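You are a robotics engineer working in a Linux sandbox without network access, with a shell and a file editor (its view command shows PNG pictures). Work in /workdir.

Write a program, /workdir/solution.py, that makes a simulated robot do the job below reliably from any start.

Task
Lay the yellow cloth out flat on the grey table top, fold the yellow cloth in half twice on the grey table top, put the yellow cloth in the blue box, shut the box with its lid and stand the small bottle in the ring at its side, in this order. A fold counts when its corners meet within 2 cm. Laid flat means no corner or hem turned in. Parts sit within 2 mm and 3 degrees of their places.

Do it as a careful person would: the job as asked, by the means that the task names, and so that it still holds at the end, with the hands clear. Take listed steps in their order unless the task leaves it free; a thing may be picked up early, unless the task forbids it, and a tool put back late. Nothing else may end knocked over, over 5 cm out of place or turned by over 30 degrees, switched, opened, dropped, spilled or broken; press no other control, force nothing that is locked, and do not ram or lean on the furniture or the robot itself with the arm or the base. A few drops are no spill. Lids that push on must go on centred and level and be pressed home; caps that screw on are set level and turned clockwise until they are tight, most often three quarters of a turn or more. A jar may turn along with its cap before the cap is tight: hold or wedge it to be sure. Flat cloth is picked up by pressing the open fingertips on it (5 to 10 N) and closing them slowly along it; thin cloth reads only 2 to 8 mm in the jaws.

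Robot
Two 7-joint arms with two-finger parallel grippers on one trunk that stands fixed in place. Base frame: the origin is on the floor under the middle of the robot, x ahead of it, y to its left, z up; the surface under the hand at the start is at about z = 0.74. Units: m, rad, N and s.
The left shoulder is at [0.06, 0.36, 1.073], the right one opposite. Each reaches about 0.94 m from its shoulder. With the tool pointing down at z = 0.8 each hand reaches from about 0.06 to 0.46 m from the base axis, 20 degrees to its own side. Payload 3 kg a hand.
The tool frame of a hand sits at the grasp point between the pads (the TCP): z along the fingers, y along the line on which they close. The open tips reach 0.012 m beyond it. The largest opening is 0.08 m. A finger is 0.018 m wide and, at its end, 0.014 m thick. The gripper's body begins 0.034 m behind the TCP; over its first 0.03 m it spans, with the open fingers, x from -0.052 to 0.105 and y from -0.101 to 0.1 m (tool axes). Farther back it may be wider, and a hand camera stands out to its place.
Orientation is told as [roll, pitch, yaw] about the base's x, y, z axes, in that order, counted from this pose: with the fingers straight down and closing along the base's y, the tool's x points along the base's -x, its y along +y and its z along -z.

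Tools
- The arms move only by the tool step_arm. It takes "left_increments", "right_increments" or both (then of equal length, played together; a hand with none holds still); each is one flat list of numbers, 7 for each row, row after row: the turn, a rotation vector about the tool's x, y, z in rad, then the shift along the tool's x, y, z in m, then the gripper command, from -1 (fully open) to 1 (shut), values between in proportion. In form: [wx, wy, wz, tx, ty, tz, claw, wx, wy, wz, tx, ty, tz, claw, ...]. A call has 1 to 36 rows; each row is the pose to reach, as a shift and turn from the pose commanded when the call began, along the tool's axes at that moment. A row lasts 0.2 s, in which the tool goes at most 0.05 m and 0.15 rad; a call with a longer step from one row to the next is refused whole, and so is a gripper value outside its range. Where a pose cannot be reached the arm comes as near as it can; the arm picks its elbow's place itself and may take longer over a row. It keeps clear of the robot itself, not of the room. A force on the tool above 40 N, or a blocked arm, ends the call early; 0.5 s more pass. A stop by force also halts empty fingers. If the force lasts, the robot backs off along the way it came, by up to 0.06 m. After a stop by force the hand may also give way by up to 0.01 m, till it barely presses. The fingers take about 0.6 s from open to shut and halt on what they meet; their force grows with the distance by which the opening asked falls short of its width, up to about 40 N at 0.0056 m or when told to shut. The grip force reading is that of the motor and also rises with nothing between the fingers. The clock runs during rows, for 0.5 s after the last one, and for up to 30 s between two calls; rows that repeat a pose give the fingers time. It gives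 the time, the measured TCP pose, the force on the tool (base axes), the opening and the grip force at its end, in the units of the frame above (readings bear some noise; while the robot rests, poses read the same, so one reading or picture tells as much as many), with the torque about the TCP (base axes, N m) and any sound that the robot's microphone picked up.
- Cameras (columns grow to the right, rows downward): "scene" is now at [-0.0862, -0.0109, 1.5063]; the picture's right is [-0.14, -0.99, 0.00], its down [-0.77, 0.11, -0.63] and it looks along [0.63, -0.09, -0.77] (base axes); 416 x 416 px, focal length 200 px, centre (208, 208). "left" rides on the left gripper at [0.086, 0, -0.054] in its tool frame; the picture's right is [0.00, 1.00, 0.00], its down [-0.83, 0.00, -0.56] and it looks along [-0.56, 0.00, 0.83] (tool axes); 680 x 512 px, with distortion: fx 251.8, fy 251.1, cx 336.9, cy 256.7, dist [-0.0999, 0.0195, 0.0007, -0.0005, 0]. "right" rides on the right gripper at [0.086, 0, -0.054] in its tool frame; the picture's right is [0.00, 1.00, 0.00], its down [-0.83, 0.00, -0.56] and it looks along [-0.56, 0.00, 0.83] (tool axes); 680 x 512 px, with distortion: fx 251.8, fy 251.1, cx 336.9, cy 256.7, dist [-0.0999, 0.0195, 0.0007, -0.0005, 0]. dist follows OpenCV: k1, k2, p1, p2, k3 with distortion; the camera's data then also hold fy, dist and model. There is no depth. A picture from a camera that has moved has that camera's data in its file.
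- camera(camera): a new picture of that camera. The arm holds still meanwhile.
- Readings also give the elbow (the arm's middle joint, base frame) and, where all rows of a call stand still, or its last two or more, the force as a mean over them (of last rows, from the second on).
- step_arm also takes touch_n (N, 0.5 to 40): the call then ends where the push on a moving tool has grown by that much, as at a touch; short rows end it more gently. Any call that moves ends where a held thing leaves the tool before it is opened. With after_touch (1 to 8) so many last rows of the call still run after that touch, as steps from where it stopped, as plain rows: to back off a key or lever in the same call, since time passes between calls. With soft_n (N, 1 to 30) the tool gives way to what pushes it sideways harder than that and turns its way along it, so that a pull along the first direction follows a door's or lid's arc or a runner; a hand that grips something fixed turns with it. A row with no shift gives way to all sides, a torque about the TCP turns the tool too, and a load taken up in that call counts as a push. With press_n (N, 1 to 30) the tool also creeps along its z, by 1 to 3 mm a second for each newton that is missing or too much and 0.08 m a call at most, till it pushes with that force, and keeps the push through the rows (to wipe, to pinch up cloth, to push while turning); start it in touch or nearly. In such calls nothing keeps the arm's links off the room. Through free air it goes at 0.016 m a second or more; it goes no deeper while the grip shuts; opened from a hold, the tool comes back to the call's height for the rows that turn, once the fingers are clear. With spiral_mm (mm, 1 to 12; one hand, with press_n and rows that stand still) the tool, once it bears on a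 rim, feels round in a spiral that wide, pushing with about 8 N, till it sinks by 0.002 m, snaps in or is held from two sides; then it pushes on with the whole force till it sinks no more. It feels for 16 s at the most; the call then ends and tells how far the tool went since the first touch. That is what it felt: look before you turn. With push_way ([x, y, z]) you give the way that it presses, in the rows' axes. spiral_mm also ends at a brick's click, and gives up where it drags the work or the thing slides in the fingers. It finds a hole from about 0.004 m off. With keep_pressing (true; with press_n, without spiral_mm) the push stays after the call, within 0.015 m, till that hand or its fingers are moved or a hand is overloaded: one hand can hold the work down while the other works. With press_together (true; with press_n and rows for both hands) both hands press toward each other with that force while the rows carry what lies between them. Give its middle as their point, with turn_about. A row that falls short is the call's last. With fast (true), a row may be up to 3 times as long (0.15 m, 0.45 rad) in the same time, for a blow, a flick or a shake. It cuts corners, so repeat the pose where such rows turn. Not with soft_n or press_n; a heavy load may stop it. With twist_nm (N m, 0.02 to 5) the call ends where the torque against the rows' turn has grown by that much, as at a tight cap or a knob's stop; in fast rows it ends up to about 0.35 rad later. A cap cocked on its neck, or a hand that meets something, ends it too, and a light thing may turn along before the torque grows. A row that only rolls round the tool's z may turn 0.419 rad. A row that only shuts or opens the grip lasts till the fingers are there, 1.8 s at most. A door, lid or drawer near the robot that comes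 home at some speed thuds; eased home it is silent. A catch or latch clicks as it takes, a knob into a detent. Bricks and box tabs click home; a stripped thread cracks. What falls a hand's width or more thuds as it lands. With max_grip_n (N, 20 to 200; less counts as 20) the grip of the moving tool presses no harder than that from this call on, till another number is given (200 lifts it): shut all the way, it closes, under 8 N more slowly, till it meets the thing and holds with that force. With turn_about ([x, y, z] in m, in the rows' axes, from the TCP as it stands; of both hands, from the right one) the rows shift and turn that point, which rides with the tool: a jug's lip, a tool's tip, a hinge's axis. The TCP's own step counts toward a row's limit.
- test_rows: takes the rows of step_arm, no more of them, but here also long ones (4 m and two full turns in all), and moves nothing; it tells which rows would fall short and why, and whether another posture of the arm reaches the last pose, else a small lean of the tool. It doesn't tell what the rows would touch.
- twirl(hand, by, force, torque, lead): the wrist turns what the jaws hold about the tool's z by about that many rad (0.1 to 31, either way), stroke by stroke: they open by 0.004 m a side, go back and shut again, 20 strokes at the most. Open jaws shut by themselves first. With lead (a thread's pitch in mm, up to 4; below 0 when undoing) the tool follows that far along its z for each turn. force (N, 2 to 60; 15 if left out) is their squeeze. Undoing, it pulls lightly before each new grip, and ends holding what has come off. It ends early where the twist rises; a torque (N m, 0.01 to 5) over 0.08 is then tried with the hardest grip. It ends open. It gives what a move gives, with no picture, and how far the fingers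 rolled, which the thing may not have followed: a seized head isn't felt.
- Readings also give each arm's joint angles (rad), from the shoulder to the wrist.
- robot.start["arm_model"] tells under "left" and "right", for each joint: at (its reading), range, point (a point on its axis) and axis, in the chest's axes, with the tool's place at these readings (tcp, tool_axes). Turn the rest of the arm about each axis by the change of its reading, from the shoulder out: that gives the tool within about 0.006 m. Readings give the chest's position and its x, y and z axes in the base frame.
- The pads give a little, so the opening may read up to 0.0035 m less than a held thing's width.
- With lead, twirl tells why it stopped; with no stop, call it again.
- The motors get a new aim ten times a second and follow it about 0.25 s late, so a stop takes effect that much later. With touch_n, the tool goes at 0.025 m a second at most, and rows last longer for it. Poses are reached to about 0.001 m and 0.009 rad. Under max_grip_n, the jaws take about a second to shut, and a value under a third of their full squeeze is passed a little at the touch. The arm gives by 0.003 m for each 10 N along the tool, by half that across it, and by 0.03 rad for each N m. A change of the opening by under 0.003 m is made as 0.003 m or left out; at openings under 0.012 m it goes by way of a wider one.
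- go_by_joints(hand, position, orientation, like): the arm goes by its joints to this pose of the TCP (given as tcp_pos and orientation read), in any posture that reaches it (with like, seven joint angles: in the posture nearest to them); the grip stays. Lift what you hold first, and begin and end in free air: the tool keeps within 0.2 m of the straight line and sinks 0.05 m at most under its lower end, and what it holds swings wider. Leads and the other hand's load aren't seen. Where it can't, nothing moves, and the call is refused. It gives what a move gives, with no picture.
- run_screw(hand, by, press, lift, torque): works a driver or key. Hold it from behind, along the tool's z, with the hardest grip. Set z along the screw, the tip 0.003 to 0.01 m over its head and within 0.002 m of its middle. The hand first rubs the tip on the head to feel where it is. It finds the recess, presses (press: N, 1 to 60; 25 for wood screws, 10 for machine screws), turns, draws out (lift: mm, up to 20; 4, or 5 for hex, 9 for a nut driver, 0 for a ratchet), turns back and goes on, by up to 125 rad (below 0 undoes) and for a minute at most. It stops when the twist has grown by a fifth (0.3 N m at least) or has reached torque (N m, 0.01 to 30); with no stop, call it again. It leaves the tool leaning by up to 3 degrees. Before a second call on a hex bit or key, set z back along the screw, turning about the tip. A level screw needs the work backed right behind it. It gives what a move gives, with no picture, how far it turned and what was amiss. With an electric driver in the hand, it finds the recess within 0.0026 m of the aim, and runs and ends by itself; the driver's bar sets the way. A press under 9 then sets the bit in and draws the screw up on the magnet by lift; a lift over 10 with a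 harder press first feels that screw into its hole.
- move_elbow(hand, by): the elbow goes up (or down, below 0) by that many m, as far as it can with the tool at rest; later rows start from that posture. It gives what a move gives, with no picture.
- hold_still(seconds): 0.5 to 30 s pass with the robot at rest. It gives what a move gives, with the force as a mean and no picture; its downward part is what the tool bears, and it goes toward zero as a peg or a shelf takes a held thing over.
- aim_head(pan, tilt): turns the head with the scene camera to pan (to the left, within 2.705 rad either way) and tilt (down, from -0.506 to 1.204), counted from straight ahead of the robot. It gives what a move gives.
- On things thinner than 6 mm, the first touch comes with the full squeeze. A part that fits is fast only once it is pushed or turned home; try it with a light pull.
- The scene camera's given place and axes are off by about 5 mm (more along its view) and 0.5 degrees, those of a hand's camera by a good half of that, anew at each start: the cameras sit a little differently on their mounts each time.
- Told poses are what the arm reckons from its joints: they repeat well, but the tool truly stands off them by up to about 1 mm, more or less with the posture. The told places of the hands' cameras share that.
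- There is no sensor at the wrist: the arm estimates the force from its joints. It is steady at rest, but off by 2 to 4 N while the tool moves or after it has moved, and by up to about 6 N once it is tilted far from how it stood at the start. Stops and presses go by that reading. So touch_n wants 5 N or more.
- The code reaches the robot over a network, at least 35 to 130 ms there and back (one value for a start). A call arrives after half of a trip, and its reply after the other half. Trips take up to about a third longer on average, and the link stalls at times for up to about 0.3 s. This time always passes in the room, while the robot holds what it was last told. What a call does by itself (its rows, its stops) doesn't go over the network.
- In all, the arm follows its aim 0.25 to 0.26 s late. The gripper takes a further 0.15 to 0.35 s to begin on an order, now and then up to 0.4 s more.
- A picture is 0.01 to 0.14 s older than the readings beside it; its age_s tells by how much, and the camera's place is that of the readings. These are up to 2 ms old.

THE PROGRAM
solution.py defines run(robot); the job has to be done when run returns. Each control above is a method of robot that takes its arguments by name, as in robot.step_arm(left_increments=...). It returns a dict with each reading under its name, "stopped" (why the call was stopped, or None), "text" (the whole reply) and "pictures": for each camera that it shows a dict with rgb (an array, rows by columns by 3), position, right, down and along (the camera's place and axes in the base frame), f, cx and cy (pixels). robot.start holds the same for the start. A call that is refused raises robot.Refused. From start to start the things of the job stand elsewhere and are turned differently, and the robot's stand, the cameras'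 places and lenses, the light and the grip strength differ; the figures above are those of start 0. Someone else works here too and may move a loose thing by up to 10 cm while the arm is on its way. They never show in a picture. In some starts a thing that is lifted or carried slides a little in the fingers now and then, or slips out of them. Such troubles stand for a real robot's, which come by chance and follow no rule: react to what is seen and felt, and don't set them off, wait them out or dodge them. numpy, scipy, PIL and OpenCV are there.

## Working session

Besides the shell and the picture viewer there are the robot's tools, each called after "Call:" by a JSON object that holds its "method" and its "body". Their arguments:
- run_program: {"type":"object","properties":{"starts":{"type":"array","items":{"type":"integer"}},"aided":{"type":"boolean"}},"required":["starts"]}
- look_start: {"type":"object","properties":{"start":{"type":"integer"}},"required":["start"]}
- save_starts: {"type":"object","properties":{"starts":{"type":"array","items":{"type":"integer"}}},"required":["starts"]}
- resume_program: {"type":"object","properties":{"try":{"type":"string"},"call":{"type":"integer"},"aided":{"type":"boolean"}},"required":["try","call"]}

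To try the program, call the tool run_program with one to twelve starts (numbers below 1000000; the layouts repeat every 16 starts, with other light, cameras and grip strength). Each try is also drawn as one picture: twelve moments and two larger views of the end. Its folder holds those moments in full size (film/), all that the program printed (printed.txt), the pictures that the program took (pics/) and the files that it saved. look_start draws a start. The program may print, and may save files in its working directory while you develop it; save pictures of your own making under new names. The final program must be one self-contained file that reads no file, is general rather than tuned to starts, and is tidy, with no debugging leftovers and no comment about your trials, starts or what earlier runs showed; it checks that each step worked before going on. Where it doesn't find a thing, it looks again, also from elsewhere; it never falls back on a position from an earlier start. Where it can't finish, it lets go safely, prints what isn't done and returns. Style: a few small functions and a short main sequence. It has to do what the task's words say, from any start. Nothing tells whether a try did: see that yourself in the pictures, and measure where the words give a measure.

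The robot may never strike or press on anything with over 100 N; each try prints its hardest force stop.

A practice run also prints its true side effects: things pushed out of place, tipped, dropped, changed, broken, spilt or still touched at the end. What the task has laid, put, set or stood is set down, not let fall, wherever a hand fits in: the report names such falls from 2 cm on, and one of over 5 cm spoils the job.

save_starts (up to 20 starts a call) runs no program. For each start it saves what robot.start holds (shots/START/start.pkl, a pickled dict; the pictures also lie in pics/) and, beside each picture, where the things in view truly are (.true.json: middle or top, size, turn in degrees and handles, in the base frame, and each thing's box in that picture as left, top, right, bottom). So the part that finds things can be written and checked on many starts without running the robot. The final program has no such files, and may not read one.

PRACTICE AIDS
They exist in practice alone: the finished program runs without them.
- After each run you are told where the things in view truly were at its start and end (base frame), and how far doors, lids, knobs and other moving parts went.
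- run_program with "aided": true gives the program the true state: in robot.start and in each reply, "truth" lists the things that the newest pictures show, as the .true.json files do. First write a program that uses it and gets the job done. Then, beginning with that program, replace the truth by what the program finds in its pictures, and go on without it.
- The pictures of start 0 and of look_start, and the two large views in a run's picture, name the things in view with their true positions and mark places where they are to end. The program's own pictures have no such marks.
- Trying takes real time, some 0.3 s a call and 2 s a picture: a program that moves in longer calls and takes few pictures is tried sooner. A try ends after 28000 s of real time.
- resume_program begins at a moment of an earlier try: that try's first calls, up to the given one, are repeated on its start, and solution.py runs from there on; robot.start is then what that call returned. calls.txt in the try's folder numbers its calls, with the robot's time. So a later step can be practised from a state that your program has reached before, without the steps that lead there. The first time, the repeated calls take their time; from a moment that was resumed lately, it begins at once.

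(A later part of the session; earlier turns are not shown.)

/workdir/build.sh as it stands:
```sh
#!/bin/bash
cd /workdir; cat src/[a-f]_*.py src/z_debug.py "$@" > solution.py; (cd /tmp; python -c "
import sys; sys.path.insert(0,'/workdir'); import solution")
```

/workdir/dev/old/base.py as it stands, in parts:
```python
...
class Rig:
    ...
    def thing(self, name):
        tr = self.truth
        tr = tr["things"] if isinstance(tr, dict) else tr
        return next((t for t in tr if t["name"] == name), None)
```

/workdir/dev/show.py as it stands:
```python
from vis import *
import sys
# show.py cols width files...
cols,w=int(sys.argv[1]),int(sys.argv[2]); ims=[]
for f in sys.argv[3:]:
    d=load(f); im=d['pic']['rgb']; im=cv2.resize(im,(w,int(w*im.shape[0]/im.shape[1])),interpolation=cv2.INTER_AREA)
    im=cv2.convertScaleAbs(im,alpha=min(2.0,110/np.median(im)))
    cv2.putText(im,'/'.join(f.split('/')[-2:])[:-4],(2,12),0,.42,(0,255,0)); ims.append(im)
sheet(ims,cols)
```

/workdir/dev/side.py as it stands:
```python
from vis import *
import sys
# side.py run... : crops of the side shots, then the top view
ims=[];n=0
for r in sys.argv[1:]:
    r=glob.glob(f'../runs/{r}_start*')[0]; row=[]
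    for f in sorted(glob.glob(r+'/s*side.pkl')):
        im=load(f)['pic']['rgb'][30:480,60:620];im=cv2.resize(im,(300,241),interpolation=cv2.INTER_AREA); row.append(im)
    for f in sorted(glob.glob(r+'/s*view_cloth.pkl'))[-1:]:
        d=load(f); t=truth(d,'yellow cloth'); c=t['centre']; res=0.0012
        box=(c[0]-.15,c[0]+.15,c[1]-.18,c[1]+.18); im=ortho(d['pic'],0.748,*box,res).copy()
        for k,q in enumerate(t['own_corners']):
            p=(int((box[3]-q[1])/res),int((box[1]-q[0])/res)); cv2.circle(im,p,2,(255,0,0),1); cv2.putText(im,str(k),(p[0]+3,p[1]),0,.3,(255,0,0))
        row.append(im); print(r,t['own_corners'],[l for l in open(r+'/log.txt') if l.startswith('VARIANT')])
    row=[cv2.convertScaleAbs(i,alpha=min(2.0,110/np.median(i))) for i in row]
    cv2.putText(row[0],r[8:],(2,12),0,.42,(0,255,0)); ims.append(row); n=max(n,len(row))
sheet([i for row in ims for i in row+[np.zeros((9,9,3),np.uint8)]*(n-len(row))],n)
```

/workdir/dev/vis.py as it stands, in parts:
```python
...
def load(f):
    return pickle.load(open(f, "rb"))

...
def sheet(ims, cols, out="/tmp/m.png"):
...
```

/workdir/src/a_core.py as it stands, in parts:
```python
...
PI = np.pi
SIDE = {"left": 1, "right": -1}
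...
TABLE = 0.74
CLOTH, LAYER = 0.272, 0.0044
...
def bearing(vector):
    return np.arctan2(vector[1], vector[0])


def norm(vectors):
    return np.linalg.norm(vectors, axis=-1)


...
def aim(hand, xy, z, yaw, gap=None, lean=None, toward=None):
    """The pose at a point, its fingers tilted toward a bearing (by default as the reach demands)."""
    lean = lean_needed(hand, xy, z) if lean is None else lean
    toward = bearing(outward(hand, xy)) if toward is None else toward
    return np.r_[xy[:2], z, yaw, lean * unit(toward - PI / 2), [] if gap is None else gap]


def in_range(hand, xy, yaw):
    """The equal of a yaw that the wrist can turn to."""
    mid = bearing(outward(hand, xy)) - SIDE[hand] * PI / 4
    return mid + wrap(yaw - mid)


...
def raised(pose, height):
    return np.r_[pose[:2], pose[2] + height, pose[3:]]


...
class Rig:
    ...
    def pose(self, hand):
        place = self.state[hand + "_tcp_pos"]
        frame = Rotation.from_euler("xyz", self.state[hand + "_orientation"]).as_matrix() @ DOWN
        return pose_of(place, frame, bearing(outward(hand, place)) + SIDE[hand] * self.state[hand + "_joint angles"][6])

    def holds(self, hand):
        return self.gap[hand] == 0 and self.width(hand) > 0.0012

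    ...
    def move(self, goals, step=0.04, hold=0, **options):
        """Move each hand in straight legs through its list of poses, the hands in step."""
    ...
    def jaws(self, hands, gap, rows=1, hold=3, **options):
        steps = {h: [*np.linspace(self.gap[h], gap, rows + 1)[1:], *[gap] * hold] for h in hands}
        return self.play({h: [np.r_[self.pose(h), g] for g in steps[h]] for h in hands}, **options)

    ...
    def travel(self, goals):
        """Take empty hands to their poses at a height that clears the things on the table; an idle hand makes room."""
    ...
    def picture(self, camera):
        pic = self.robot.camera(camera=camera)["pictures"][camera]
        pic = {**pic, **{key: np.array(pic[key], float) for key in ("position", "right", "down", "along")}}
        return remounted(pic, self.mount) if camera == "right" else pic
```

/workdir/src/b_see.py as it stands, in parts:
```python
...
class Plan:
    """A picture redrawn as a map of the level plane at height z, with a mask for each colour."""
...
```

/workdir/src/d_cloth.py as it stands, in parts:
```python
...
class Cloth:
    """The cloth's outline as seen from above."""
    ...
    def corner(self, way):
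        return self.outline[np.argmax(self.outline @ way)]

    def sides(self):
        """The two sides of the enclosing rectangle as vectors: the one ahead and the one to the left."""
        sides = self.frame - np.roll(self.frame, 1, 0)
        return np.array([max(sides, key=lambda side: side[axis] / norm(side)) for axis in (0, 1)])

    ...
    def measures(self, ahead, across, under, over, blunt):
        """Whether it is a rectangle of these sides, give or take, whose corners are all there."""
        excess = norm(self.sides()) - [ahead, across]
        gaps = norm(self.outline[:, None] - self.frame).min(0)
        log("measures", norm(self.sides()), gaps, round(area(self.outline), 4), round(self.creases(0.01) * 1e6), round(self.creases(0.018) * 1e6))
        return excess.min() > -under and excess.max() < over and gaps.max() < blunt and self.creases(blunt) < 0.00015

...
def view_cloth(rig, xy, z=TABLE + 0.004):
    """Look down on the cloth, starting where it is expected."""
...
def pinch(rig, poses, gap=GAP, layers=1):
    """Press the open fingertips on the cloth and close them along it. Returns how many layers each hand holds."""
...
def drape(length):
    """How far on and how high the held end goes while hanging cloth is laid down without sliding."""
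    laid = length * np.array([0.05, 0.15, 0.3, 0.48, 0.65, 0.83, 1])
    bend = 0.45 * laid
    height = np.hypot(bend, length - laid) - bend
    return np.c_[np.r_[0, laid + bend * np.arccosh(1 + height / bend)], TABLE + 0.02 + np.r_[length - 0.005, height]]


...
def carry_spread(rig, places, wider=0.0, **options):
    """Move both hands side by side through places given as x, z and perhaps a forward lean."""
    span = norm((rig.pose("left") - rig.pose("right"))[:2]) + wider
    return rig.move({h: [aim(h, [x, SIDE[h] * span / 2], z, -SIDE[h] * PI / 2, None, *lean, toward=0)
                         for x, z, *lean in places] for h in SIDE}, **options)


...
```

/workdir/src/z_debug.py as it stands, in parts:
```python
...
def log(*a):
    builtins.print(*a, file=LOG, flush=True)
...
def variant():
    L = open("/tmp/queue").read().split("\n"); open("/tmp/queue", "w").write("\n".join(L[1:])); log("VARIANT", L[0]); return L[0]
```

View /tmp/m.png

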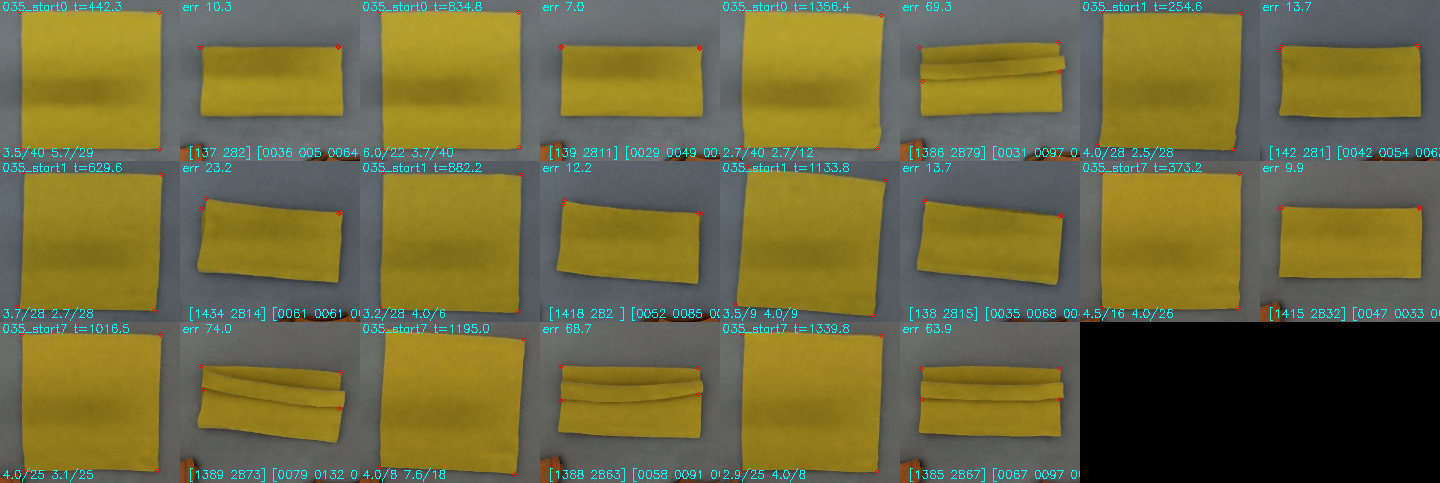

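```bash
cd /workdir; cat > dev/e19.py <<'E'
def halve(rig, cloth, way, holds, layers, gap=0.06, off=0.0, lean=0.0, z_end=0.775, sweep=0.04, k=1.0, shots=True):
    along = np.array([-way[1], way[0]])
    def poses(*places):
        return {h: [aim(h, cloth.centre + hold + on * way, z, in_range(h, cloth.centre, bearing(-hold) if norm(hold) else bearing(along) ), None, t, bearing(-way))
                    for on, z, t in places] for h, hold in holds.items()}
    pinch(rig, {h: p[0] for h, p in poses((off, TABLE + 0.016, 0)).items()}, gap, layers)
    length = CLOTH / 2 - gap / 2
    rig.move(poses((off, 0.82, 0), (off, TABLE + 0.03 + length + 0.01, 0)), step=0.015, hold=2)
    if shots: rig.picture("left" if len(holds) == 1 else "scene", "side")
    back = -0.06
    top = TABLE + 0.03 + length + 0.01
    rig.move(poses((back, top, 0)), step=0.015, hold=3)
    path = drape(length)
    rig.move(poses(*[(back + 0.02 + k * on, max(z, z_end), lean * min(1, on / 0.06)) for on, z in path]), step=0.015)
    if shots: rig.picture("left" if len(holds) == 1 else "scene", "side")
    rig.jaws(holds, 0.04, hold=2)
    if shots: rig.picture("left" if len(holds) == 1 else "right", "side")
    end = back + 0.02 + k * length
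    rig.move(poses((end + sweep, z_end + 0.002, lean), (end + sweep + 0.02, z_end + 0.06, lean)), step=0.02)

def run(robot):
    g = Rig(robot); V = eval(variant())
    c = view_cloth(g, np.array([0.73, 0])); c.measures(CLOTH, CLOTH, 0, 0, 0)
    ahead, left = c.sides() / norm(c.sides())[:, None]
    halve(g, c, -ahead, {h: 0.11 * SIDE[h] * left for h in SIDE}, 1, **V[0])
    c = view_cloth(g, np.array([0.7, 0]), 0.75); c.measures(CLOTH, CLOTH, 0, 0, 0)
    if len(V) > 1:
        ahead, left = c.sides() / norm(c.sides())[:, None]
        g.travel({"left": aim("left", [0.6, 0.28], 0.9, -PI / 2 - 0.4, 0.08, lean=0.7, toward=-PI / 2 + 0.4)})
        halve(g, c, -left, {"right": 0 * ahead}, 2, **V[1])
        c = view_cloth(g, c.centre, 0.758); c.measures(CLOTH, CLOTH, 0, 0, 0)
E
./build.sh dev/e19.py; echo "[{}, dict(gap=0.07, z_end=0.782)]" > /tmp/queue
```

```text
(no output)
```

Call:
{"method": "resume_program", "body": {"try": "015_start7", "call": 84, "aided": true}}

```text
start 7: the program ran to its end; ended at 252 s after 35 calls; force stops 0; side effects: none; picture: runs/038_start7/film.png
truly, at the start (base frame, m): yellow cloth middle [0.542, -0.427, 0.755], its own corners [[0.513, -0.442, 0.743], [0.546, -0.55, 0.745], [0.654, -0.518, 0.743], [0.613, -0.342, 0.743]], 46% lying open; grey table top top [0.597, -0.203, 0.74], turned 90.0 degrees; cloth box top [0.365, -0.699, 0.744], turned -85.0 degrees; blue box middle [0.367, -0.717, 0.762], turned -85.0 degrees; blue lid middle [0.641, -0.644, 0.757], turned -12.0 degrees; small bottle middle [0.575, -0.817, 0.787], turned 84.0 degrees; folded orange t-shirt middle [0.449, -0.165, 0.771], turned -89.0 degrees; folded orange t-shirt middle [0.452, -0.16, 0.75], turned -91.0 degrees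; orange t-shirt middle [0.474, 0.234, 0.766], its own corners (two of the hem, then the upper outer ends) [[0.492, 0.227, 0.741], [0.458, 0.285, 0.741], [0.436, 0.321, 0.745], [0.54, 0.161, 0.741]], the middle of its top edge [0.474, 0.349, 0.741], 24% lying open
truly, at the end (base frame, m): yellow cloth middle [0.701, -0.025, 0.752], its own corners [[0.78, 0.011, 0.743], [0.732, 0.032, 0.742], [0.77, 0.042, 0.743], [0.772, 0.053, 0.746]], 29% lying open; grey table top top [0.597, -0.203, 0.74], turned 90.0 degrees; blue box middle [0.367, -0.717, 0.762], turned -85.0 degrees; blue lid middle [0.641, -0.644, 0.757], turned -12.0 degrees; orange t-shirt middle [0.474, 0.234, 0.766], its own corners (two of the hem, then the upper outer ends) [[0.492, 0.227, 0.741], [0.458, 0.285, 0.741], [0.436, 0.321, 0.745], [0.54, 0.161, 0.741]], the middle of its top edge [0.474, 0.349, 0.741], 24% lying open; folded orange t-shirt middle [0.441, -0.165, 0.771], turned -87.0 degrees; folded orange t-shirt middle [0.443, -0.16, 0.75], turned -89.0 degrees
```

```bash
cd /workdir; grep -E "shot|measures|pinch" runs/038_start7/log.txt | sed -E 's/ E=\[[^]]*\] q=\[[^]]*\]//g; s/ +/ /g' | cut -c1-200; cd dev; python show.py 4 380 ../runs/038_start7/s*.pkl
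```

```text
 shot 1 right run-view_cloth [[0.862, -0.134, 0.748], [0.587, -0.133, 0.743], [0.588, 0.14, 0.743], [0.863, 0.143, 0.743]] 0.98
measures [0.2785 0.28 ] [0.005 0.0053 0.0047 0.0043] 0.0761 0 0
t=188.2 pinch L [ 0.729 0.112 0.82 -1.574 -0. -0.005] F=[-0.5, 0.8, 1.2] w=0.0599 gf=0 R [ 0.728 -0.107 0.82 1.566 -0. -0.002] F=[-1.5, -1.1, 0.4] w=0.0599 gf=0 
t=192.0 pinch L [ 0.727 0.114 0.76 -1.572 0. 0.002] F=[0.5, 0.1, 2.4] w=0.0599 gf=0 R [ 0.727 -0.107 0.761 1.566 -0. -0.004] F=[-1.2, 2.1, 0.6] w=0.0599 gf=0 
t=194.0 pinch L [ 0.727 0.113 0.756 -1.572 -0. 0. ] F=[-2.0, 1.2, 8.3] w=0.0599 gf=1 R [ 0.728 -0.106 0.756 1.566 0.002 -0.005] F=[-1.9, 1.0, 8.8] w=0.0601 gf=0 
t=198.9 pinch L [ 0.728 0.112 0.756 -1.573 -0.005 -0.005] F=[-0.2, 0.1, 8.5] w=0.0108 gf=22 R [ 0.728 -0.107 0.755 1.565 0.005 -0.008] F=[-4.8, 0.7, 10.2] w=0.0068 gf=17 
t=199.7 pinch L [ 0.727 0.113 0.766 -1.572 -0.004 -0.002] F=[-0.4, -0.6, 0.3] w=0.0104 gf=22 R [ 0.727 -0.107 0.764 1.566 0.004 -0.005] F=[-1.6, 0.3, -1.6] w=0.0067 gf=16 
 shot 2 scene side [[0.751, -0.136, 0.766], [0.74, -0.114, 0.755], [0.731, 0.128, 0.748], [0.747, 0.137, 0.762]] 0.13
 shot 3 scene side [[0.77, -0.139, 0.754], [0.766, -0.119, 0.743], [0.77, 0.125, 0.743], [0.774, 0.138, 0.746]] 0.45
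 shot 4 right side [[0.77, -0.138, 0.753], [0.767, -0.118, 0.743], [0.77, 0.125, 0.743], [0.774, 0.137, 0.747]] 0.51
 shot 5 right run-view_cloth [[0.77, -0.138, 0.753], [0.767, -0.118, 0.743], [0.77, 0.125, 0.743], [0.774, 0.137, 0.747]] 0.52
measures [0.1456 0.2831] [0.0119 0.006 0.0097 0.0089] 0.0382 0 0
t=226.1 pinch R [ 0.704 -0. 0.82 -0.028 -0.002 -0.002] F=[-0.4, 0.8, 0.6] w=0.0709 gf=0 L [ 0.551 0.42 1.05 -0.002 -0.003 0. ] F=[-0.9, -0.1, 1.4] w=0.0799 gf=0 
t=230.3 pinch R [ 0.703 0. 0.763 -0.028 -0.003 -0.002] F=[-0.3, 0.8, 0.7] w=0.0689 gf=0 
t=232.3 pinch R [ 0.704 0. 0.759 -0.028 -0.002 -0.005] F=[-3.1, 0.6, 9.1] w=0.0689 gf=0 
t=235.7 pinch R [ 0.705 0.001 0.759 -0.037 -0. -0.009] F=[-0.9, -1.2, 7.2] w=0.0097 gf=24 
t=236.5 pinch R [ 0.703 -0. 0.767 -0.037 -0.003 -0.002] F=[-1.1, -0.6, -2.1] w=0.0094 gf=23 
 shot 6 left side [[0.776, -0.025, 0.767], [0.739, -0.007, 0.744], [0.769, 0.02, 0.761], [0.769, 0.028, 0.758]] 0.11
 shot 7 left side [[0.78, 0.01, 0.743], [0.732, 0.032, 0.742], [0.77, 0.042, 0.743], [0.772, 0.053, 0.746]] 0.25
 shot 8 left side [[0.78, 0.011, 0.743], [0.732, 0.032, 0.742], [0.77, 0.042, 0.743], [0.772, 0.053, 0.746]] 0.27
 shot 9 right run-view_cloth [[0.78, 0.011, 0.743], [0.732, 0.032, 0.742], [0.77, 0.042, 0.743], [0.772, 0.053, 0.746]] 0.29
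measures [0.152 0.155] [0.0162 0.013 0.005 0.0161] 0.0211 437 0
```

View /tmp/m.png

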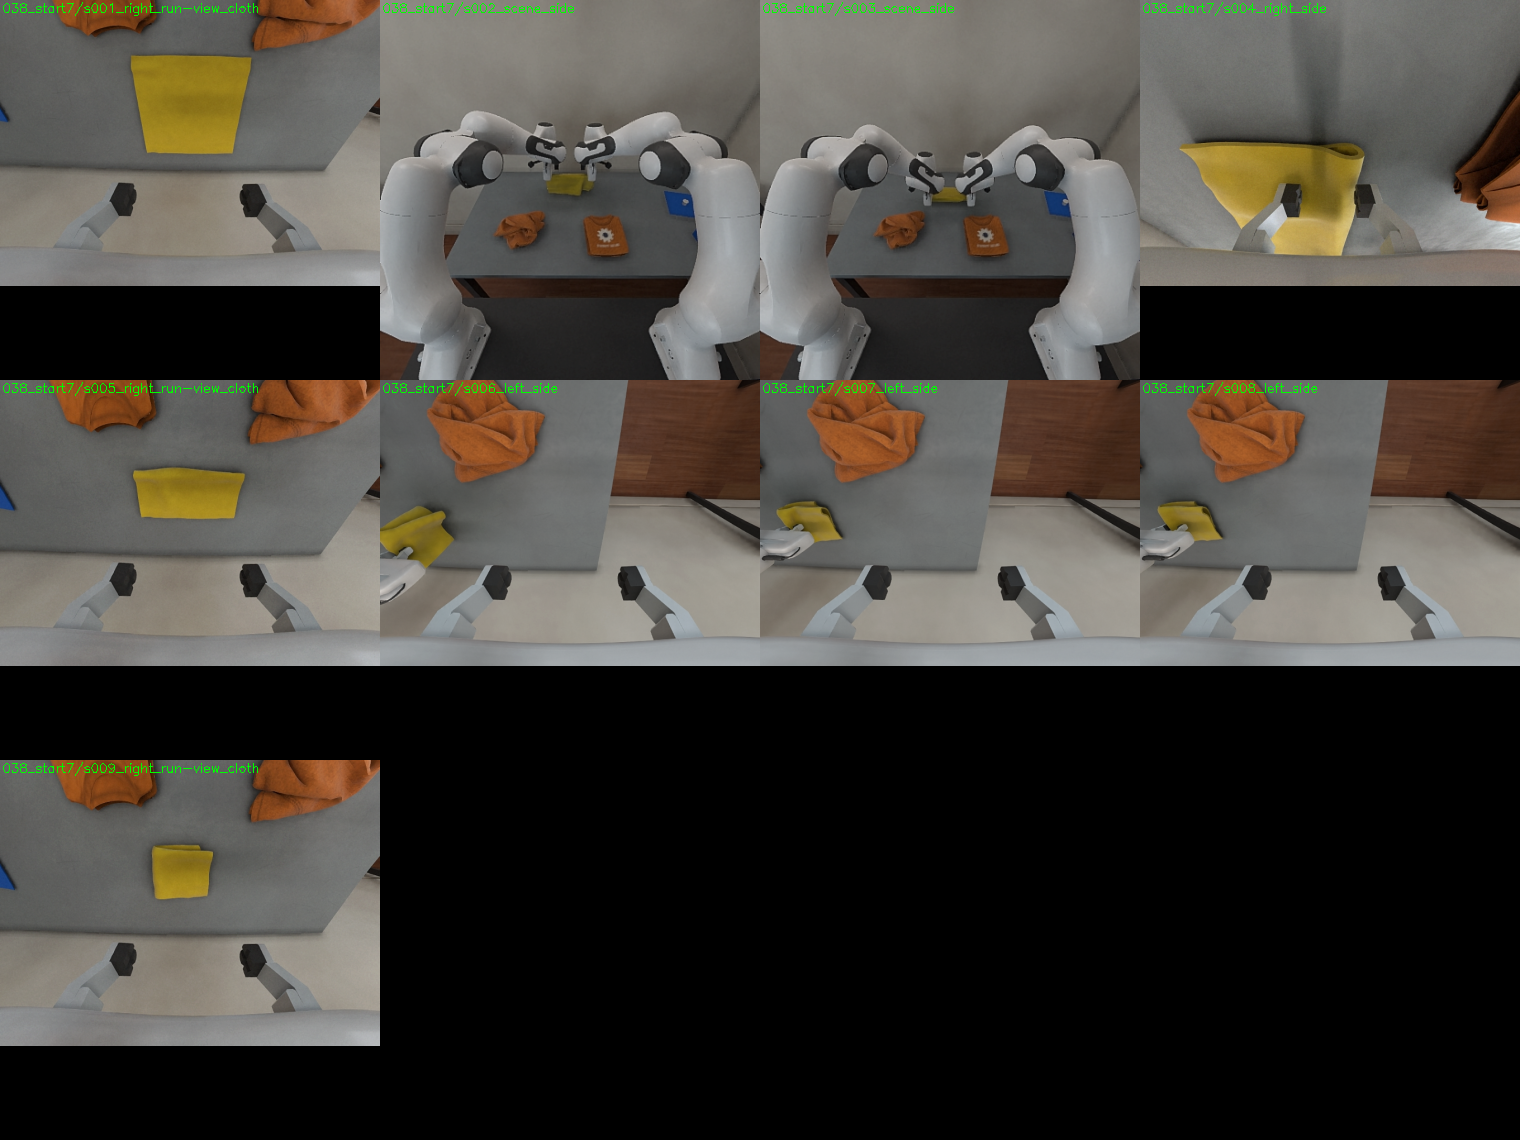

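```bash
cd /workdir; cat > dev/e19.py <<'E'
def halve(rig, cloth, way, holds, layers, gap=0.06, off=0.0, lean=0.0, z_end=0.775, sweep=0.04, k=1.0, wide=0.0, clear=0.01, back=-0.06):
    along = np.array([-way[1], way[0]])
    def poses(*places, wide=wide):
        return {h: [aim(h, cloth.centre + hold * (1 + wide) + on * way, z, in_range(h, cloth.centre, bearing(-hold) if norm(hold) else bearing(along) ), None, t, bearing(-way))
                    for on, z, t in places] for h, hold in holds.items()}
    pinch(rig, {h: p[0] for h, p in poses((off, TABLE + 0.016, 0), wide=0).items()}, gap, layers)
    length = CLOTH / 2 - gap / 2
    top = TABLE + 0.03 + length + clear
    rig.move(poses((off, 0.82, 0), (back, top, 0)), step=0.015, hold=3)
    rig.picture("scene", "side")
    path = drape(length)
    rig.move(poses(*[(back + 0.02 + k * on, max(z, z_end), lean * min(1, on / 0.06)) for on, z in path]), step=0.015)
    rig.jaws(holds, 0.04, hold=2)
    end = back + 0.02 + k * length
    rig.move(poses((end + sweep, z_end + 0.002, lean), (end + sweep + 0.02, z_end + 0.06, lean)), step=0.02)

def accordion(rig, cloth, near, gap=0.04, inset=0.024, end=0.03, press=5):
    ahead, left = cloth.sides() / norm(cloth.sides())[:, None]
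    poses = {h: aim(h, cloth.corner(SIDE[h] * left - ahead) - 0.014 * SIDE[h] * left + inset * ahead, TABLE, -SIDE[h] * PI / 2 + bearing(ahead), lean=0) for h in SIDE}
    pinch(rig, poses, gap)
    carry_spread(rig, [(near + 0.08, 0.87), (near + 0.08, 1.05)], step=0.03)
    taut = carry_spread(rig, [(near + 0.08, 1.05)], wider=0.05, step=0.004, touch_n=6)
    carry_spread(rig, [(near + 0.08, 1.05)], wider=-0.006, hold=2)
    path = drape(0.232)
    carry_spread(rig, [(near + 0.02, path[0, 1] + 0.03)], hold=3)
    carry_spread(rig, [(near + 0.05 + on, z) for on, z in path[:5]], step=0.025)
    goal = {h: Cloth(Plan(rig.picture(h), TABLE + 0.004, [near + 0.06, 0.1 * SIDE[h]], 0.2, 0.001)).corner(np.array([-1, SIDE[h]])) for h in SIDE}
    log("FOLD", goal)
    def to(*places):
        return {h: [aim(h, goal[h] + [on, -0.014 * SIDE[h]], z, -SIDE[h] * PI / 2) for on, z in places] for h in SIDE}
    rig.move(to((0.13, 0.85), (0.07, 0.82), (end + 0.005, 0.79), (end, 0.766)), step=0.02)
    rig.jaws(SIDE, 0, hold=2, press_n=press)
    rig.move({h: [np.r_[rig.pose(h) - [gap / 2 - 0.002, 0, 0, 0, 0, 0], gap]] for h in SIDE}, step=0.003, hold=2, press_n=press)
    rig.move({h: [raised(rig.pose(h), 0.06)] for h in SIDE}, step=0.03)

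def run(robot):
    g = Rig(robot); kind, V = eval(variant())
    c = view_cloth(g, np.array([0.73, 0])); c.measures(CLOTH, CLOTH, 0, 0, 0)
    ahead, left = c.sides() / norm(c.sides())[:, None]
    if kind == "mid": halve(g, c, -ahead, {h: 0.124 * SIDE[h] * left for h in SIDE}, 1, **V)
    else: accordion(g, c, 0.568, **V)
    g.picture("left", "side"); g.picture("right", "side")
    c = view_cloth(g, np.array([0.7, 0]), 0.75); c.measures(CLOTH, CLOTH, 0, 0, 0)
E
./build.sh dev/e19.py; cat > /tmp/queue <<'E'
"mid", dict(wide=0.02)
"acc", dict(end=0.04)
E
```

```text
(no output)
```

Call:
{"method": "resume_program", "body": {"try": "015_start7", "call": 84, "aided": true}}

```text
start 7: the program ran to its end; ended at 219 s after 17 calls; force stops 0; side effects: none; picture: runs/039_start7/film.png
truly, at the start (base frame, m): yellow cloth middle [0.542, -0.427, 0.755], its own corners [[0.513, -0.442, 0.743], [0.546, -0.55, 0.745], [0.654, -0.518, 0.743], [0.613, -0.342, 0.743]], 46% lying open; grey table top top [0.597, -0.203, 0.74], turned 90.0 degrees; cloth box top [0.365, -0.699, 0.744], turned -85.0 degrees; blue box middle [0.367, -0.717, 0.762], turned -85.0 degrees; blue lid middle [0.641, -0.644, 0.757], turned -12.0 degrees; small bottle middle [0.575, -0.817, 0.787], turned 84.0 degrees; folded orange t-shirt middle [0.449, -0.165, 0.771], turned -89.0 degrees; folded orange t-shirt middle [0.452, -0.16, 0.75], turned -91.0 degrees; orange t-shirt middle [0.474, 0.234, 0.766], its own corners (two of the hem, then the upper outer ends) [[0.492, 0.227, 0.741], [0.458, 0.285, 0.741], [0.436, 0.321, 0.745], [0.54, 0.161, 0.741]], the middle of its top edge [0.474, 0.349, 0.741], 24% lying open
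truly, at the end (base frame, m): yellow cloth middle [0.704, 0.001, 0.747], its own corners [[0.768, -0.137, 0.753], [0.753, -0.142, 0.744], [0.771, 0.134, 0.743], [0.774, 0.139, 0.748]], 50% lying open; grey table top top [0.597, -0.203, 0.74], turned 90.0 degrees; blue box middle [0.367, -0.717, 0.762], turned -85.0 degrees; blue lid middle [0.641, -0.644, 0.757], turned -12.0 degrees; orange t-shirt middle [0.474, 0.234, 0.766], its own corners (two of the hem, then the upper outer ends) [[0.492, 0.227, 0.741], [0.458, 0.285, 0.741], [0.436, 0.321, 0.745], [0.54, 0.161, 0.741]], the middle of its top edge [0.474, 0.349, 0.741], 24% lying open; folded orange t-shirt middle [0.441, -0.165, 0.771], turned -87.0 degrees; folded orange t-shirt middle [0.443, -0.16, 0.75], turned -89.0 degrees
```

Call:
{"method": "resume_program", "body": {"try": "015_start7", "call": 84, "aided": true}}

```text
start 7: the program ran to its end; ended at 221 s after 23 calls; force stops 0; side effects: none; picture: runs/040_start7/film.png
truly, at the start (base frame, m): yellow cloth middle [0.542, -0.427, 0.755], its own corners [[0.513, -0.442, 0.743], [0.546, -0.55, 0.745], [0.654, -0.518, 0.743], [0.613, -0.342, 0.743]], 46% lying open; grey table top top [0.597, -0.203, 0.74], turned 90.0 degrees; cloth box top [0.365, -0.699, 0.744], turned -85.0 degrees; blue box middle [0.367, -0.717, 0.762], turned -85.0 degrees; blue lid middle [0.641, -0.644, 0.757], turned -12.0 degrees; small bottle middle [0.575, -0.817, 0.787], turned 84.0 degrees; folded orange t-shirt middle [0.449, -0.165, 0.771], turned -89.0 degrees; folded orange t-shirt middle [0.452, -0.16, 0.75], turned -91.0 degrees; orange t-shirt middle [0.474, 0.234, 0.766], its own corners (two of the hem, then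 the upper outer ends) [[0.492, 0.227, 0.741], [0.458, 0.285, 0.741], [0.436, 0.321, 0.745], [0.54, 0.161, 0.741]], the middle of its top edge [0.474, 0.349, 0.741], 24% lying open
truly, at the end (base frame, m): yellow cloth middle [0.684, -0.001, 0.748], its own corners [[0.618, -0.137, 0.743], [0.626, -0.136, 0.749], [0.616, 0.132, 0.75], [0.612, 0.136, 0.745]], 52% lying open; grey table top top [0.597, -0.203, 0.74], turned 90.0 degrees; blue box middle [0.367, -0.717, 0.762], turned -85.0 degrees; blue lid middle [0.641, -0.644, 0.757], turned -12.0 degrees; orange t-shirt middle [0.474, 0.234, 0.766], its own corners (two of the hem, then the upper outer ends) [[0.492, 0.227, 0.741], [0.458, 0.285, 0.741], [0.436, 0.321, 0.745], [0.54, 0.161, 0.741]], the middle of its top edge [0.474, 0.349, 0.741], 24% lying open; folded orange t-shirt middle [0.441, -0.165, 0.771], turned -87.0 degrees; folded orange t-shirt middle [0.443, -0.16, 0.75], turned -89.0 degrees
```

```bash
cd /workdir; grep -hE "shot|measures|FOLD" runs/0{39,40}_start7/log.txt | cut -c1-200; cd dev; python side.py 039 040 >/dev/null
```

```text
  shot 1 right run-view_cloth [[0.862, -0.134, 0.748], [0.587, -0.133, 0.743], [0.588, 0.14, 0.743], [0.863, 0.143, 0.743]] 0.98
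measures [0.2777 0.2801] [0.0049 0.0054 0.0052 0.0038] 0.0759 0 0
  shot 2 scene side [[0.788, -0.135, 0.763], [0.771, -0.14, 0.764], [0.782, 0.135, 0.747], [0.796, 0.14, 0.76]] 0.1
  shot 3 left side [[0.768, -0.137, 0.753], [0.753, -0.142, 0.744], [0.771, 0.134, 0.743], [0.774, 0.139, 0.748]] 0.5
  shot 4 right side [[0.768, -0.137, 0.753], [0.753, -0.142, 0.744], [0.771, 0.134, 0.743], [0.774, 0.139, 0.748]] 0.5
  shot 5 right run-view_cloth [[0.768, -0.137, 0.753], [0.753, -0.142, 0.744], [0.771, 0.134, 0.743], [0.774, 0.139, 0.748]] 0.5
measures [0.1405 0.2874] [0.0057 0.0086 0.0093 0.0032] 0.0378 10 10
  shot 1 right run-view_cloth [[0.862, -0.134, 0.748], [0.587, -0.133, 0.743], [0.588, 0.14, 0.743], [0.863, 0.143, 0.743]] 0.98
measures [0.2785 0.28  ] [0.005  0.0053 0.0053 0.0042] 0.0759 0 0
  shot 2 left run-accordion [[0.628, -0.137, 0.743], [0.802, -0.139, 0.815], [0.803, 0.138, 0.814], [0.63, 0.139, 0.747]] 0.71
  shot 3 right run-accordion [[0.628, -0.137, 0.743], [0.802, -0.139, 0.815], [0.804, 0.138, 0.814], [0.63, 0.139, 0.747]] 0.71
FOLD {'left': array([0.618, 0.135]), 'right': array([ 0.628, -0.137])}
  shot 4 left side [[0.618, -0.137, 0.743], [0.626, -0.136, 0.749], [0.616, 0.132, 0.75], [0.612, 0.136, 0.745]] 0.52
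  shot 5 right side [[0.618, -0.137, 0.743], [0.626, -0.136, 0.749], [0.616, 0.132, 0.75], [0.612, 0.136, 0.745]] 0.52
  shot 6 right run-view_cloth [[0.618, -0.137, 0.743], [0.626, -0.136, 0.749], [0.616, 0.132, 0.75], [0.612, 0.136, 0.745]] 0.52
measures [0.1403 0.2862] [0.0075 0.0105 0.0038 0.0055] 0.0379 1368 413
```

View /tmp/m.png

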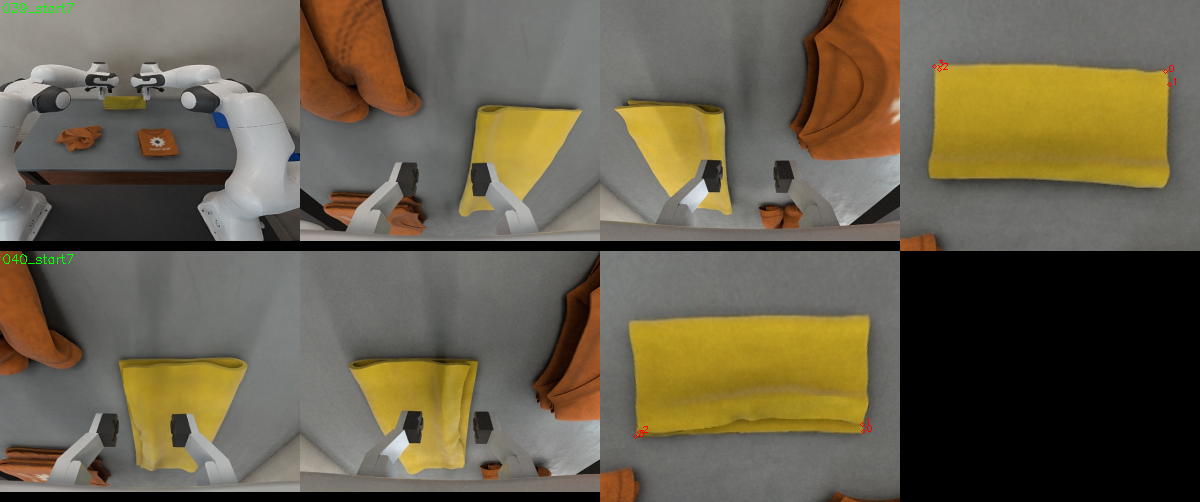

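```bash
cd /workdir/dev; python - <<'E'
from vis import *
ims=[]
for f,(x0,x1,y0,y1) in (('../runs/040_start7/s002*',(200,680,60,400)),('../runs/038_start7/s004*',(60,400,200,440)),('../runs/040_start7/s004*',(220,560,190,430))):
    im=load(glob.glob(f)[0])['pic']['rgb'][y0:y1,x0:x1]; s=500/(x1-x0)
    im=cv2.resize(im,None,fx=s,fy=s,interpolation=cv2.INTER_CUBIC); ims.append(cv2.convertScaleAbs(im,alpha=1.3))
sheet(ims,3)
E
```

```text
(no output)
```

View /tmp/m.png

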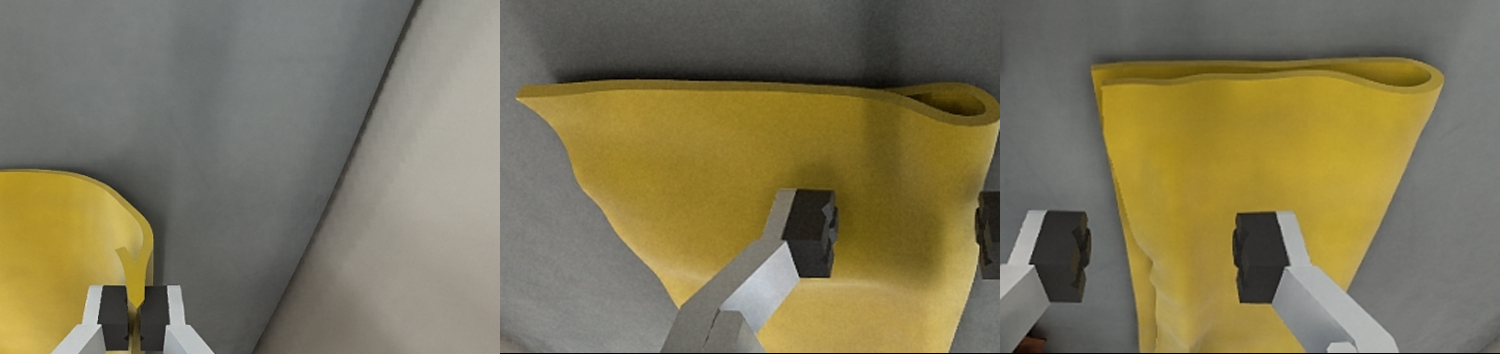

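```bash
cd /workdir; python - <<'E'
s=open('dev/e19.py').read()
s=s[:s.index('def run')].replace('    rig.picture("scene", "side")\n','')+'''
def err(g, tag):
    c = np.array(g.thing("yellow cloth")["own_corners"]) * 1000
    if tag == 1:
        j = 1 + norm(c[1:] - c[0]).argmin(); k, l = [i for i in (1, 2, 3) if i != j]
        log("ERR1", (c[0] - c[j]).round(), (c[k] - c[l]).round())
    else:
        c = c[np.argsort(c[:, 2])]
        log("ERR2", *(c - [*c.mean(0)[:2], 740]).round().astype(int), "max", norm(c[:, None, :2] - c[:, :2]).max().round())

def run(robot):
    g = Rig(robot); V, W = eval(variant())
    c = view_cloth(g, np.array([0.73, 0]))
    ahead, left = c.sides() / norm(c.sides())[:, None]
    halve(g, c, -ahead, {h: 0.124 * SIDE[h] * left for h in SIDE}, 1, wide=0.02, **V)
    c = view_cloth(g, np.array([0.7, 0]), 0.75); c.measures(CLOTH, CLOTH, 0, 0, 0); err(g, 1)
    ahead, left = c.sides() / norm(c.sides())[:, None]
    halve(g, c, -left, {"right": 0 * ahead}, 2, z_end=0.782, **W)
    c = view_cloth(g, c.centre, 0.758); c.measures(CLOTH, CLOTH, 0, 0, 0); err(g, 2)
'''
open('dev/e19.py','w').write(s)
E
./build.sh dev/e19.py; cat > /tmp/queue <<'E'
dict(gap=0.04), dict(gap=0.05, off=-0.008)
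dict(gap=0.05, off=-0.003), dict(gap=0.07, off=-0.008)
dict(gap=0.075), dict(gap=0.06, off=-0.008)
dict(gap=0.045, off=-0.003, clear=-0.02), dict(gap=0.078, off=-0.008, clear=-0.02)
E
cat > dev/res.sh <<'E'
#!/bin/bash
for r in "$@"; do d=$(ls -d /workdir/runs/${r}*); echo "== $r"; awk '/ pinch /{p=$0; next} p{s=""; while(match(p,/w=[0-9.]+ gf=[0-9]+/)){s=s" "substr(p,RSTART,RLENGTH); p=substr(p,RSTART+RLENGTH)}; print "pinch" s; p=""} /^(VARIANT|ERR|measures|PRINT)/{print}' $d/log.txt | sed -E 's/ +/ /g; s/\[ /[/g' | cut -c1-150; done
E
chmod +x dev/res.sh
```

```text
(no output)
```

Call:
{"method": "resume_program", "body": {"try": "015_start7", "call": 84, "aided": true}}

```text
start 7: the program ran to its end; ended at 241 s after 26 calls; force stops 0; side effects: none; picture: runs/041_start7/film.png
truly, at the start (base frame, m): yellow cloth middle [0.542, -0.427, 0.755], its own corners [[0.513, -0.442, 0.743], [0.546, -0.55, 0.745], [0.654, -0.518, 0.743], [0.613, -0.342, 0.743]], 46% lying open; grey table top top [0.597, -0.203, 0.74], turned 90.0 degrees; cloth box top [0.365, -0.699, 0.744], turned -85.0 degrees; blue box middle [0.367, -0.717, 0.762], turned -85.0 degrees; blue lid middle [0.641, -0.644, 0.757], turned -12.0 degrees; small bottle middle [0.575, -0.817, 0.787], turned 84.0 degrees; folded orange t-shirt middle [0.449, -0.165, 0.771], turned -89.0 degrees; folded orange t-shirt middle [0.452, -0.16, 0.75], turned -91.0 degrees; orange t-shirt middle [0.474, 0.234, 0.766], its own corners (two of the hem, then the upper outer ends) [[0.492, 0.227, 0.741], [0.458, 0.285, 0.741], [0.436, 0.321, 0.745], [0.54, 0.161, 0.741]], the middle of its top edge [0.474, 0.349, 0.741], 24% lying open
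truly, at the end (base frame, m): yellow cloth middle [0.707, -0.026, 0.754], its own corners [[0.777, 0.02, 0.745], [0.76, 0.024, 0.743], [0.767, 0.039, 0.763], [0.777, 0.036, 0.764]], 26% lying open; grey table top top [0.597, -0.203, 0.74], turned 90.0 degrees; blue box middle [0.367, -0.717, 0.762], turned -85.0 degrees; blue lid middle [0.641, -0.644, 0.757], turned -12.0 degrees; orange t-shirt middle [0.474, 0.234, 0.766], its own corners (two of the hem, then the upper outer ends) [[0.492, 0.227, 0.741], [0.458, 0.285, 0.741], [0.436, 0.321, 0.745], [0.54, 0.161, 0.741]], the middle of its top edge [0.474, 0.349, 0.741], 24% lying open; folded orange t-shirt middle [0.441, -0.165, 0.771], turned -87.0 degrees; folded orange t-shirt middle [0.443, -0.16, 0.75], turned -89.0 degrees
```

Call:
{"method": "resume_program", "body": {"try": "015_start7", "call": 84, "aided": true}}

```text
start 7: the program ran to its end; ended at 244 s after 26 calls; force stops 0; side effects: none; picture: runs/042_start7/film.png
truly, at the start (base frame, m): yellow cloth middle [0.542, -0.427, 0.755], its own corners [[0.513, -0.442, 0.743], [0.546, -0.55, 0.745], [0.654, -0.518, 0.743], [0.613, -0.342, 0.743]], 46% lying open; grey table top top [0.597, -0.203, 0.74], turned 90.0 degrees; cloth box top [0.365, -0.699, 0.744], turned -85.0 degrees; blue box middle [0.367, -0.717, 0.762], turned -85.0 degrees; blue lid middle [0.641, -0.644, 0.757], turned -12.0 degrees; small bottle middle [0.575, -0.817, 0.787], turned 84.0 degrees; folded orange t-shirt middle [0.449, -0.165, 0.771], turned -89.0 degrees; folded orange t-shirt middle [0.452, -0.16, 0.75], turned -91.0 degrees; orange t-shirt middle [0.474, 0.234, 0.766], its own corners (two of the hem, then the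 upper outer ends) [[0.492, 0.227, 0.741], [0.458, 0.285, 0.741], [0.436, 0.321, 0.745], [0.54, 0.161, 0.741]], the middle of its top edge [0.474, 0.349, 0.741], 24% lying open
truly, at the end (base frame, m): yellow cloth middle [0.706, -0.032, 0.755], its own corners [[0.79, 0.003, 0.743], [0.778, 0.026, 0.744], [0.767, 0.03, 0.751], [0.776, 0.028, 0.754]], 26% lying open; grey table top top [0.597, -0.203, 0.74], turned 90.0 degrees; blue box middle [0.367, -0.717, 0.762], turned -85.0 degrees; blue lid middle [0.641, -0.644, 0.757], turned -12.0 degrees; orange t-shirt middle [0.474, 0.234, 0.766], its own corners (two of the hem, then the upper outer ends) [[0.492, 0.227, 0.741], [0.458, 0.285, 0.741], [0.436, 0.321, 0.745], [0.54, 0.161, 0.741]], the middle of its top edge [0.474, 0.349, 0.741], 24% lying open; folded orange t-shirt middle [0.441, -0.165, 0.771], turned -87.0 degrees; folded orange t-shirt middle [0.443, -0.16, 0.75], turned -89.0 degrees
```

Call:
{"method": "resume_program", "body": {"try": "015_start7", "call": 84, "aided": true}}

```text
start 7: the program ran to its end; ended at 244 s after 26 calls; force stops 0; side effects: none; picture: runs/043_start7/film.png
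truly, at the start (base frame, m): yellow cloth middle [0.542, -0.427, 0.755], its own corners [[0.513, -0.442, 0.743], [0.546, -0.55, 0.745], [0.654, -0.518, 0.743], [0.613, -0.342, 0.743]], 46% lying open; grey table top top [0.597, -0.203, 0.74], turned 90.0 degrees; cloth box top [0.365, -0.699, 0.744], turned -85.0 degrees; blue box middle [0.367, -0.717, 0.762], turned -85.0 degrees; blue lid middle [0.641, -0.644, 0.757], turned -12.0 degrees; small bottle middle [0.575, -0.817, 0.787], turned 84.0 degrees; folded orange t-shirt middle [0.449, -0.165, 0.771], turned -89.0 degrees; folded orange t-shirt middle [0.452, -0.16, 0.75], turned -91.0 degrees; orange t-shirt middle [0.474, 0.234, 0.766], its own corners (two of the hem, then the upper outer ends) [[0.492, 0.227, 0.741], [0.458, 0.285, 0.741], [0.436, 0.321, 0.745], [0.54, 0.161, 0.741]], the middle of its top edge [0.474, 0.349, 0.741], 24% lying open
truly, at the end (base frame, m): yellow cloth middle [0.708, -0.02, 0.756], its own corners [[0.78, 0.017, 0.743], [0.769, 0.011, 0.742], [0.773, 0.04, 0.763], [0.779, 0.041, 0.768]], 25% lying open; grey table top top [0.597, -0.203, 0.74], turned 90.0 degrees; blue box middle [0.367, -0.717, 0.762], turned -85.0 degrees; blue lid middle [0.641, -0.644, 0.757], turned -12.0 degrees; orange t-shirt middle [0.474, 0.234, 0.766], its own corners (two of the hem, then the upper outer ends) [[0.492, 0.227, 0.741], [0.458, 0.285, 0.741], [0.436, 0.321, 0.745], [0.54, 0.161, 0.741]], the middle of its top edge [0.474, 0.349, 0.741], 24% lying open; folded orange t-shirt middle [0.441, -0.165, 0.771], turned -87.0 degrees; folded orange t-shirt middle [0.443, -0.16, 0.75], turned -89.0 degrees
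```

Call:
{"method": "resume_program", "body": {"try": "015_start7", "call": 84, "aided": true}}

```text
start 7: the program ran to its end; ended at 248 s after 26 calls; force stops 0; side effects: none; picture: runs/044_start7/film.png
truly, at the start (base frame, m): yellow cloth middle [0.542, -0.427, 0.755], its own corners [[0.513, -0.442, 0.743], [0.546, -0.55, 0.745], [0.654, -0.518, 0.743], [0.613, -0.342, 0.743]], 46% lying open; grey table top top [0.597, -0.203, 0.74], turned 90.0 degrees; cloth box top [0.365, -0.699, 0.744], turned -85.0 degrees; blue box middle [0.367, -0.717, 0.762], turned -85.0 degrees; blue lid middle [0.641, -0.644, 0.757], turned -12.0 degrees; small bottle middle [0.575, -0.817, 0.787], turned 84.0 degrees; folded orange t-shirt middle [0.449, -0.165, 0.771], turned -89.0 degrees; folded orange t-shirt middle [0.452, -0.16, 0.75], turned -91.0 degrees; orange t-shirt middle [0.474, 0.234, 0.766], its own corners (two of the hem, then the upper outer ends) [[0.492, 0.227, 0.741], [0.458, 0.285, 0.741], [0.436, 0.321, 0.745], [0.54, 0.161, 0.741]], the middle of its top edge [0.474, 0.349, 0.741], 24% lying open
truly, at the end (base frame, m): yellow cloth middle [0.707, -0.051, 0.759], its own corners [[0.785, -0.025, 0.744], [0.728, -0.032, 0.742], [0.731, 0.013, 0.744], [0.774, 0.016, 0.755]], 24% lying open; grey table top top [0.597, -0.203, 0.74], turned 90.0 degrees; blue box middle [0.367, -0.717, 0.762], turned -85.0 degrees; blue lid middle [0.641, -0.644, 0.757], turned -12.0 degrees; orange t-shirt middle [0.474, 0.234, 0.766], its own corners (two of the hem, then the upper outer ends) [[0.492, 0.227, 0.741], [0.458, 0.285, 0.741], [0.436, 0.321, 0.745], [0.54, 0.161, 0.741]], the middle of its top edge [0.474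, 0.349, 0.741], 24% lying open; folded orange t-shirt middle [0.441, -0.165, 0.771], turned -87.0 degrees; folded orange t-shirt middle [0.443, -0.16, 0.75], turned -89.0 degrees
```

```bash
cd /workdir; dev/res.sh 041 042 043 044
```

```text
== 041
VARIANT dict(gap=0.04), dict(gap=0.05, off=-0.008)
pinch w=0.0041 gf=25 w=0.0041 gf=25
measures [0.1418 0.2841] [0.0023 0.0104 0.0097 0.0025] 0.0378 0 0
ERR1 [6. 3. 11.] [-9. 0. -3.]
pinch w=0.0103 gf=23
measures [0.1449 0.1435] [0.015 0.0055 0.0055 0.0082] 0.0188 1 0
ERR2 [-10 -6 3] [7 -10 5] [-3 9 23] [7 6 24] max 21.0
== 042
VARIANT dict(gap=0.05, off=-0.003), dict(gap=0.07, off=-0.008)
pinch w=0.0059 gf=6 w=0.005 gf=17
measures [0.1406 0.2861] [0.0019 0.007 0.0107 0.0034] 0.038 0 0
ERR1 [5. 0. 11.] [-9. 1. -3.]
pinch w=0.0113 gf=22
measures [0.1505 0.1381] [0.011 0.0095 0.018 0.0042] 0.0186 0 0
ERR2 [12 -19 3] [0 4 4] [-11 8 11] [-2 6 14] max 35.0
== 043
VARIANT dict(gap=0.075), dict(gap=0.06, off=-0.008)
pinch w=0.0058 gf=25 w=0.0049 gf=25
measures [0.1418 0.284 ] [0.0044 0.0024 0.009 0.0073] 0.0383 0 0
ERR1 [8. 8. 10.] [-1. -6. -5.]
pinch w=0.0101 gf=23
measures [0.1452 0.1363] [0.0076 0.0105 0.0041 0.0047] 0.0186 0 0
ERR2 [-6 -16 2] [5 -10 3] [-2 13 23] [4 14 28] max 32.0
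== 044
VARIANT dict(gap=0.045, off=-0.003, clear=-0.02), dict(gap=0.078, off=-0.008, clear=-0.02)
pinch w=0.0058 gf=4 w=0.0043 gf=25
measures [0.137 0.2833] [0.0034 0.0086 0.0107 0.0034] 0.0366 0 0
ERR1 [49. 1. 7.] [-42. 1. 0.]
pinch w=0.0124 gf=22
measures [0.1435 0.1404] [0.006 0.0045 0.0171 0.0095] 0.0178 0 0
ERR2 [-26 -25 2] [30 -18 4] [-24 20 4] [20 23 15] max 66.0
```

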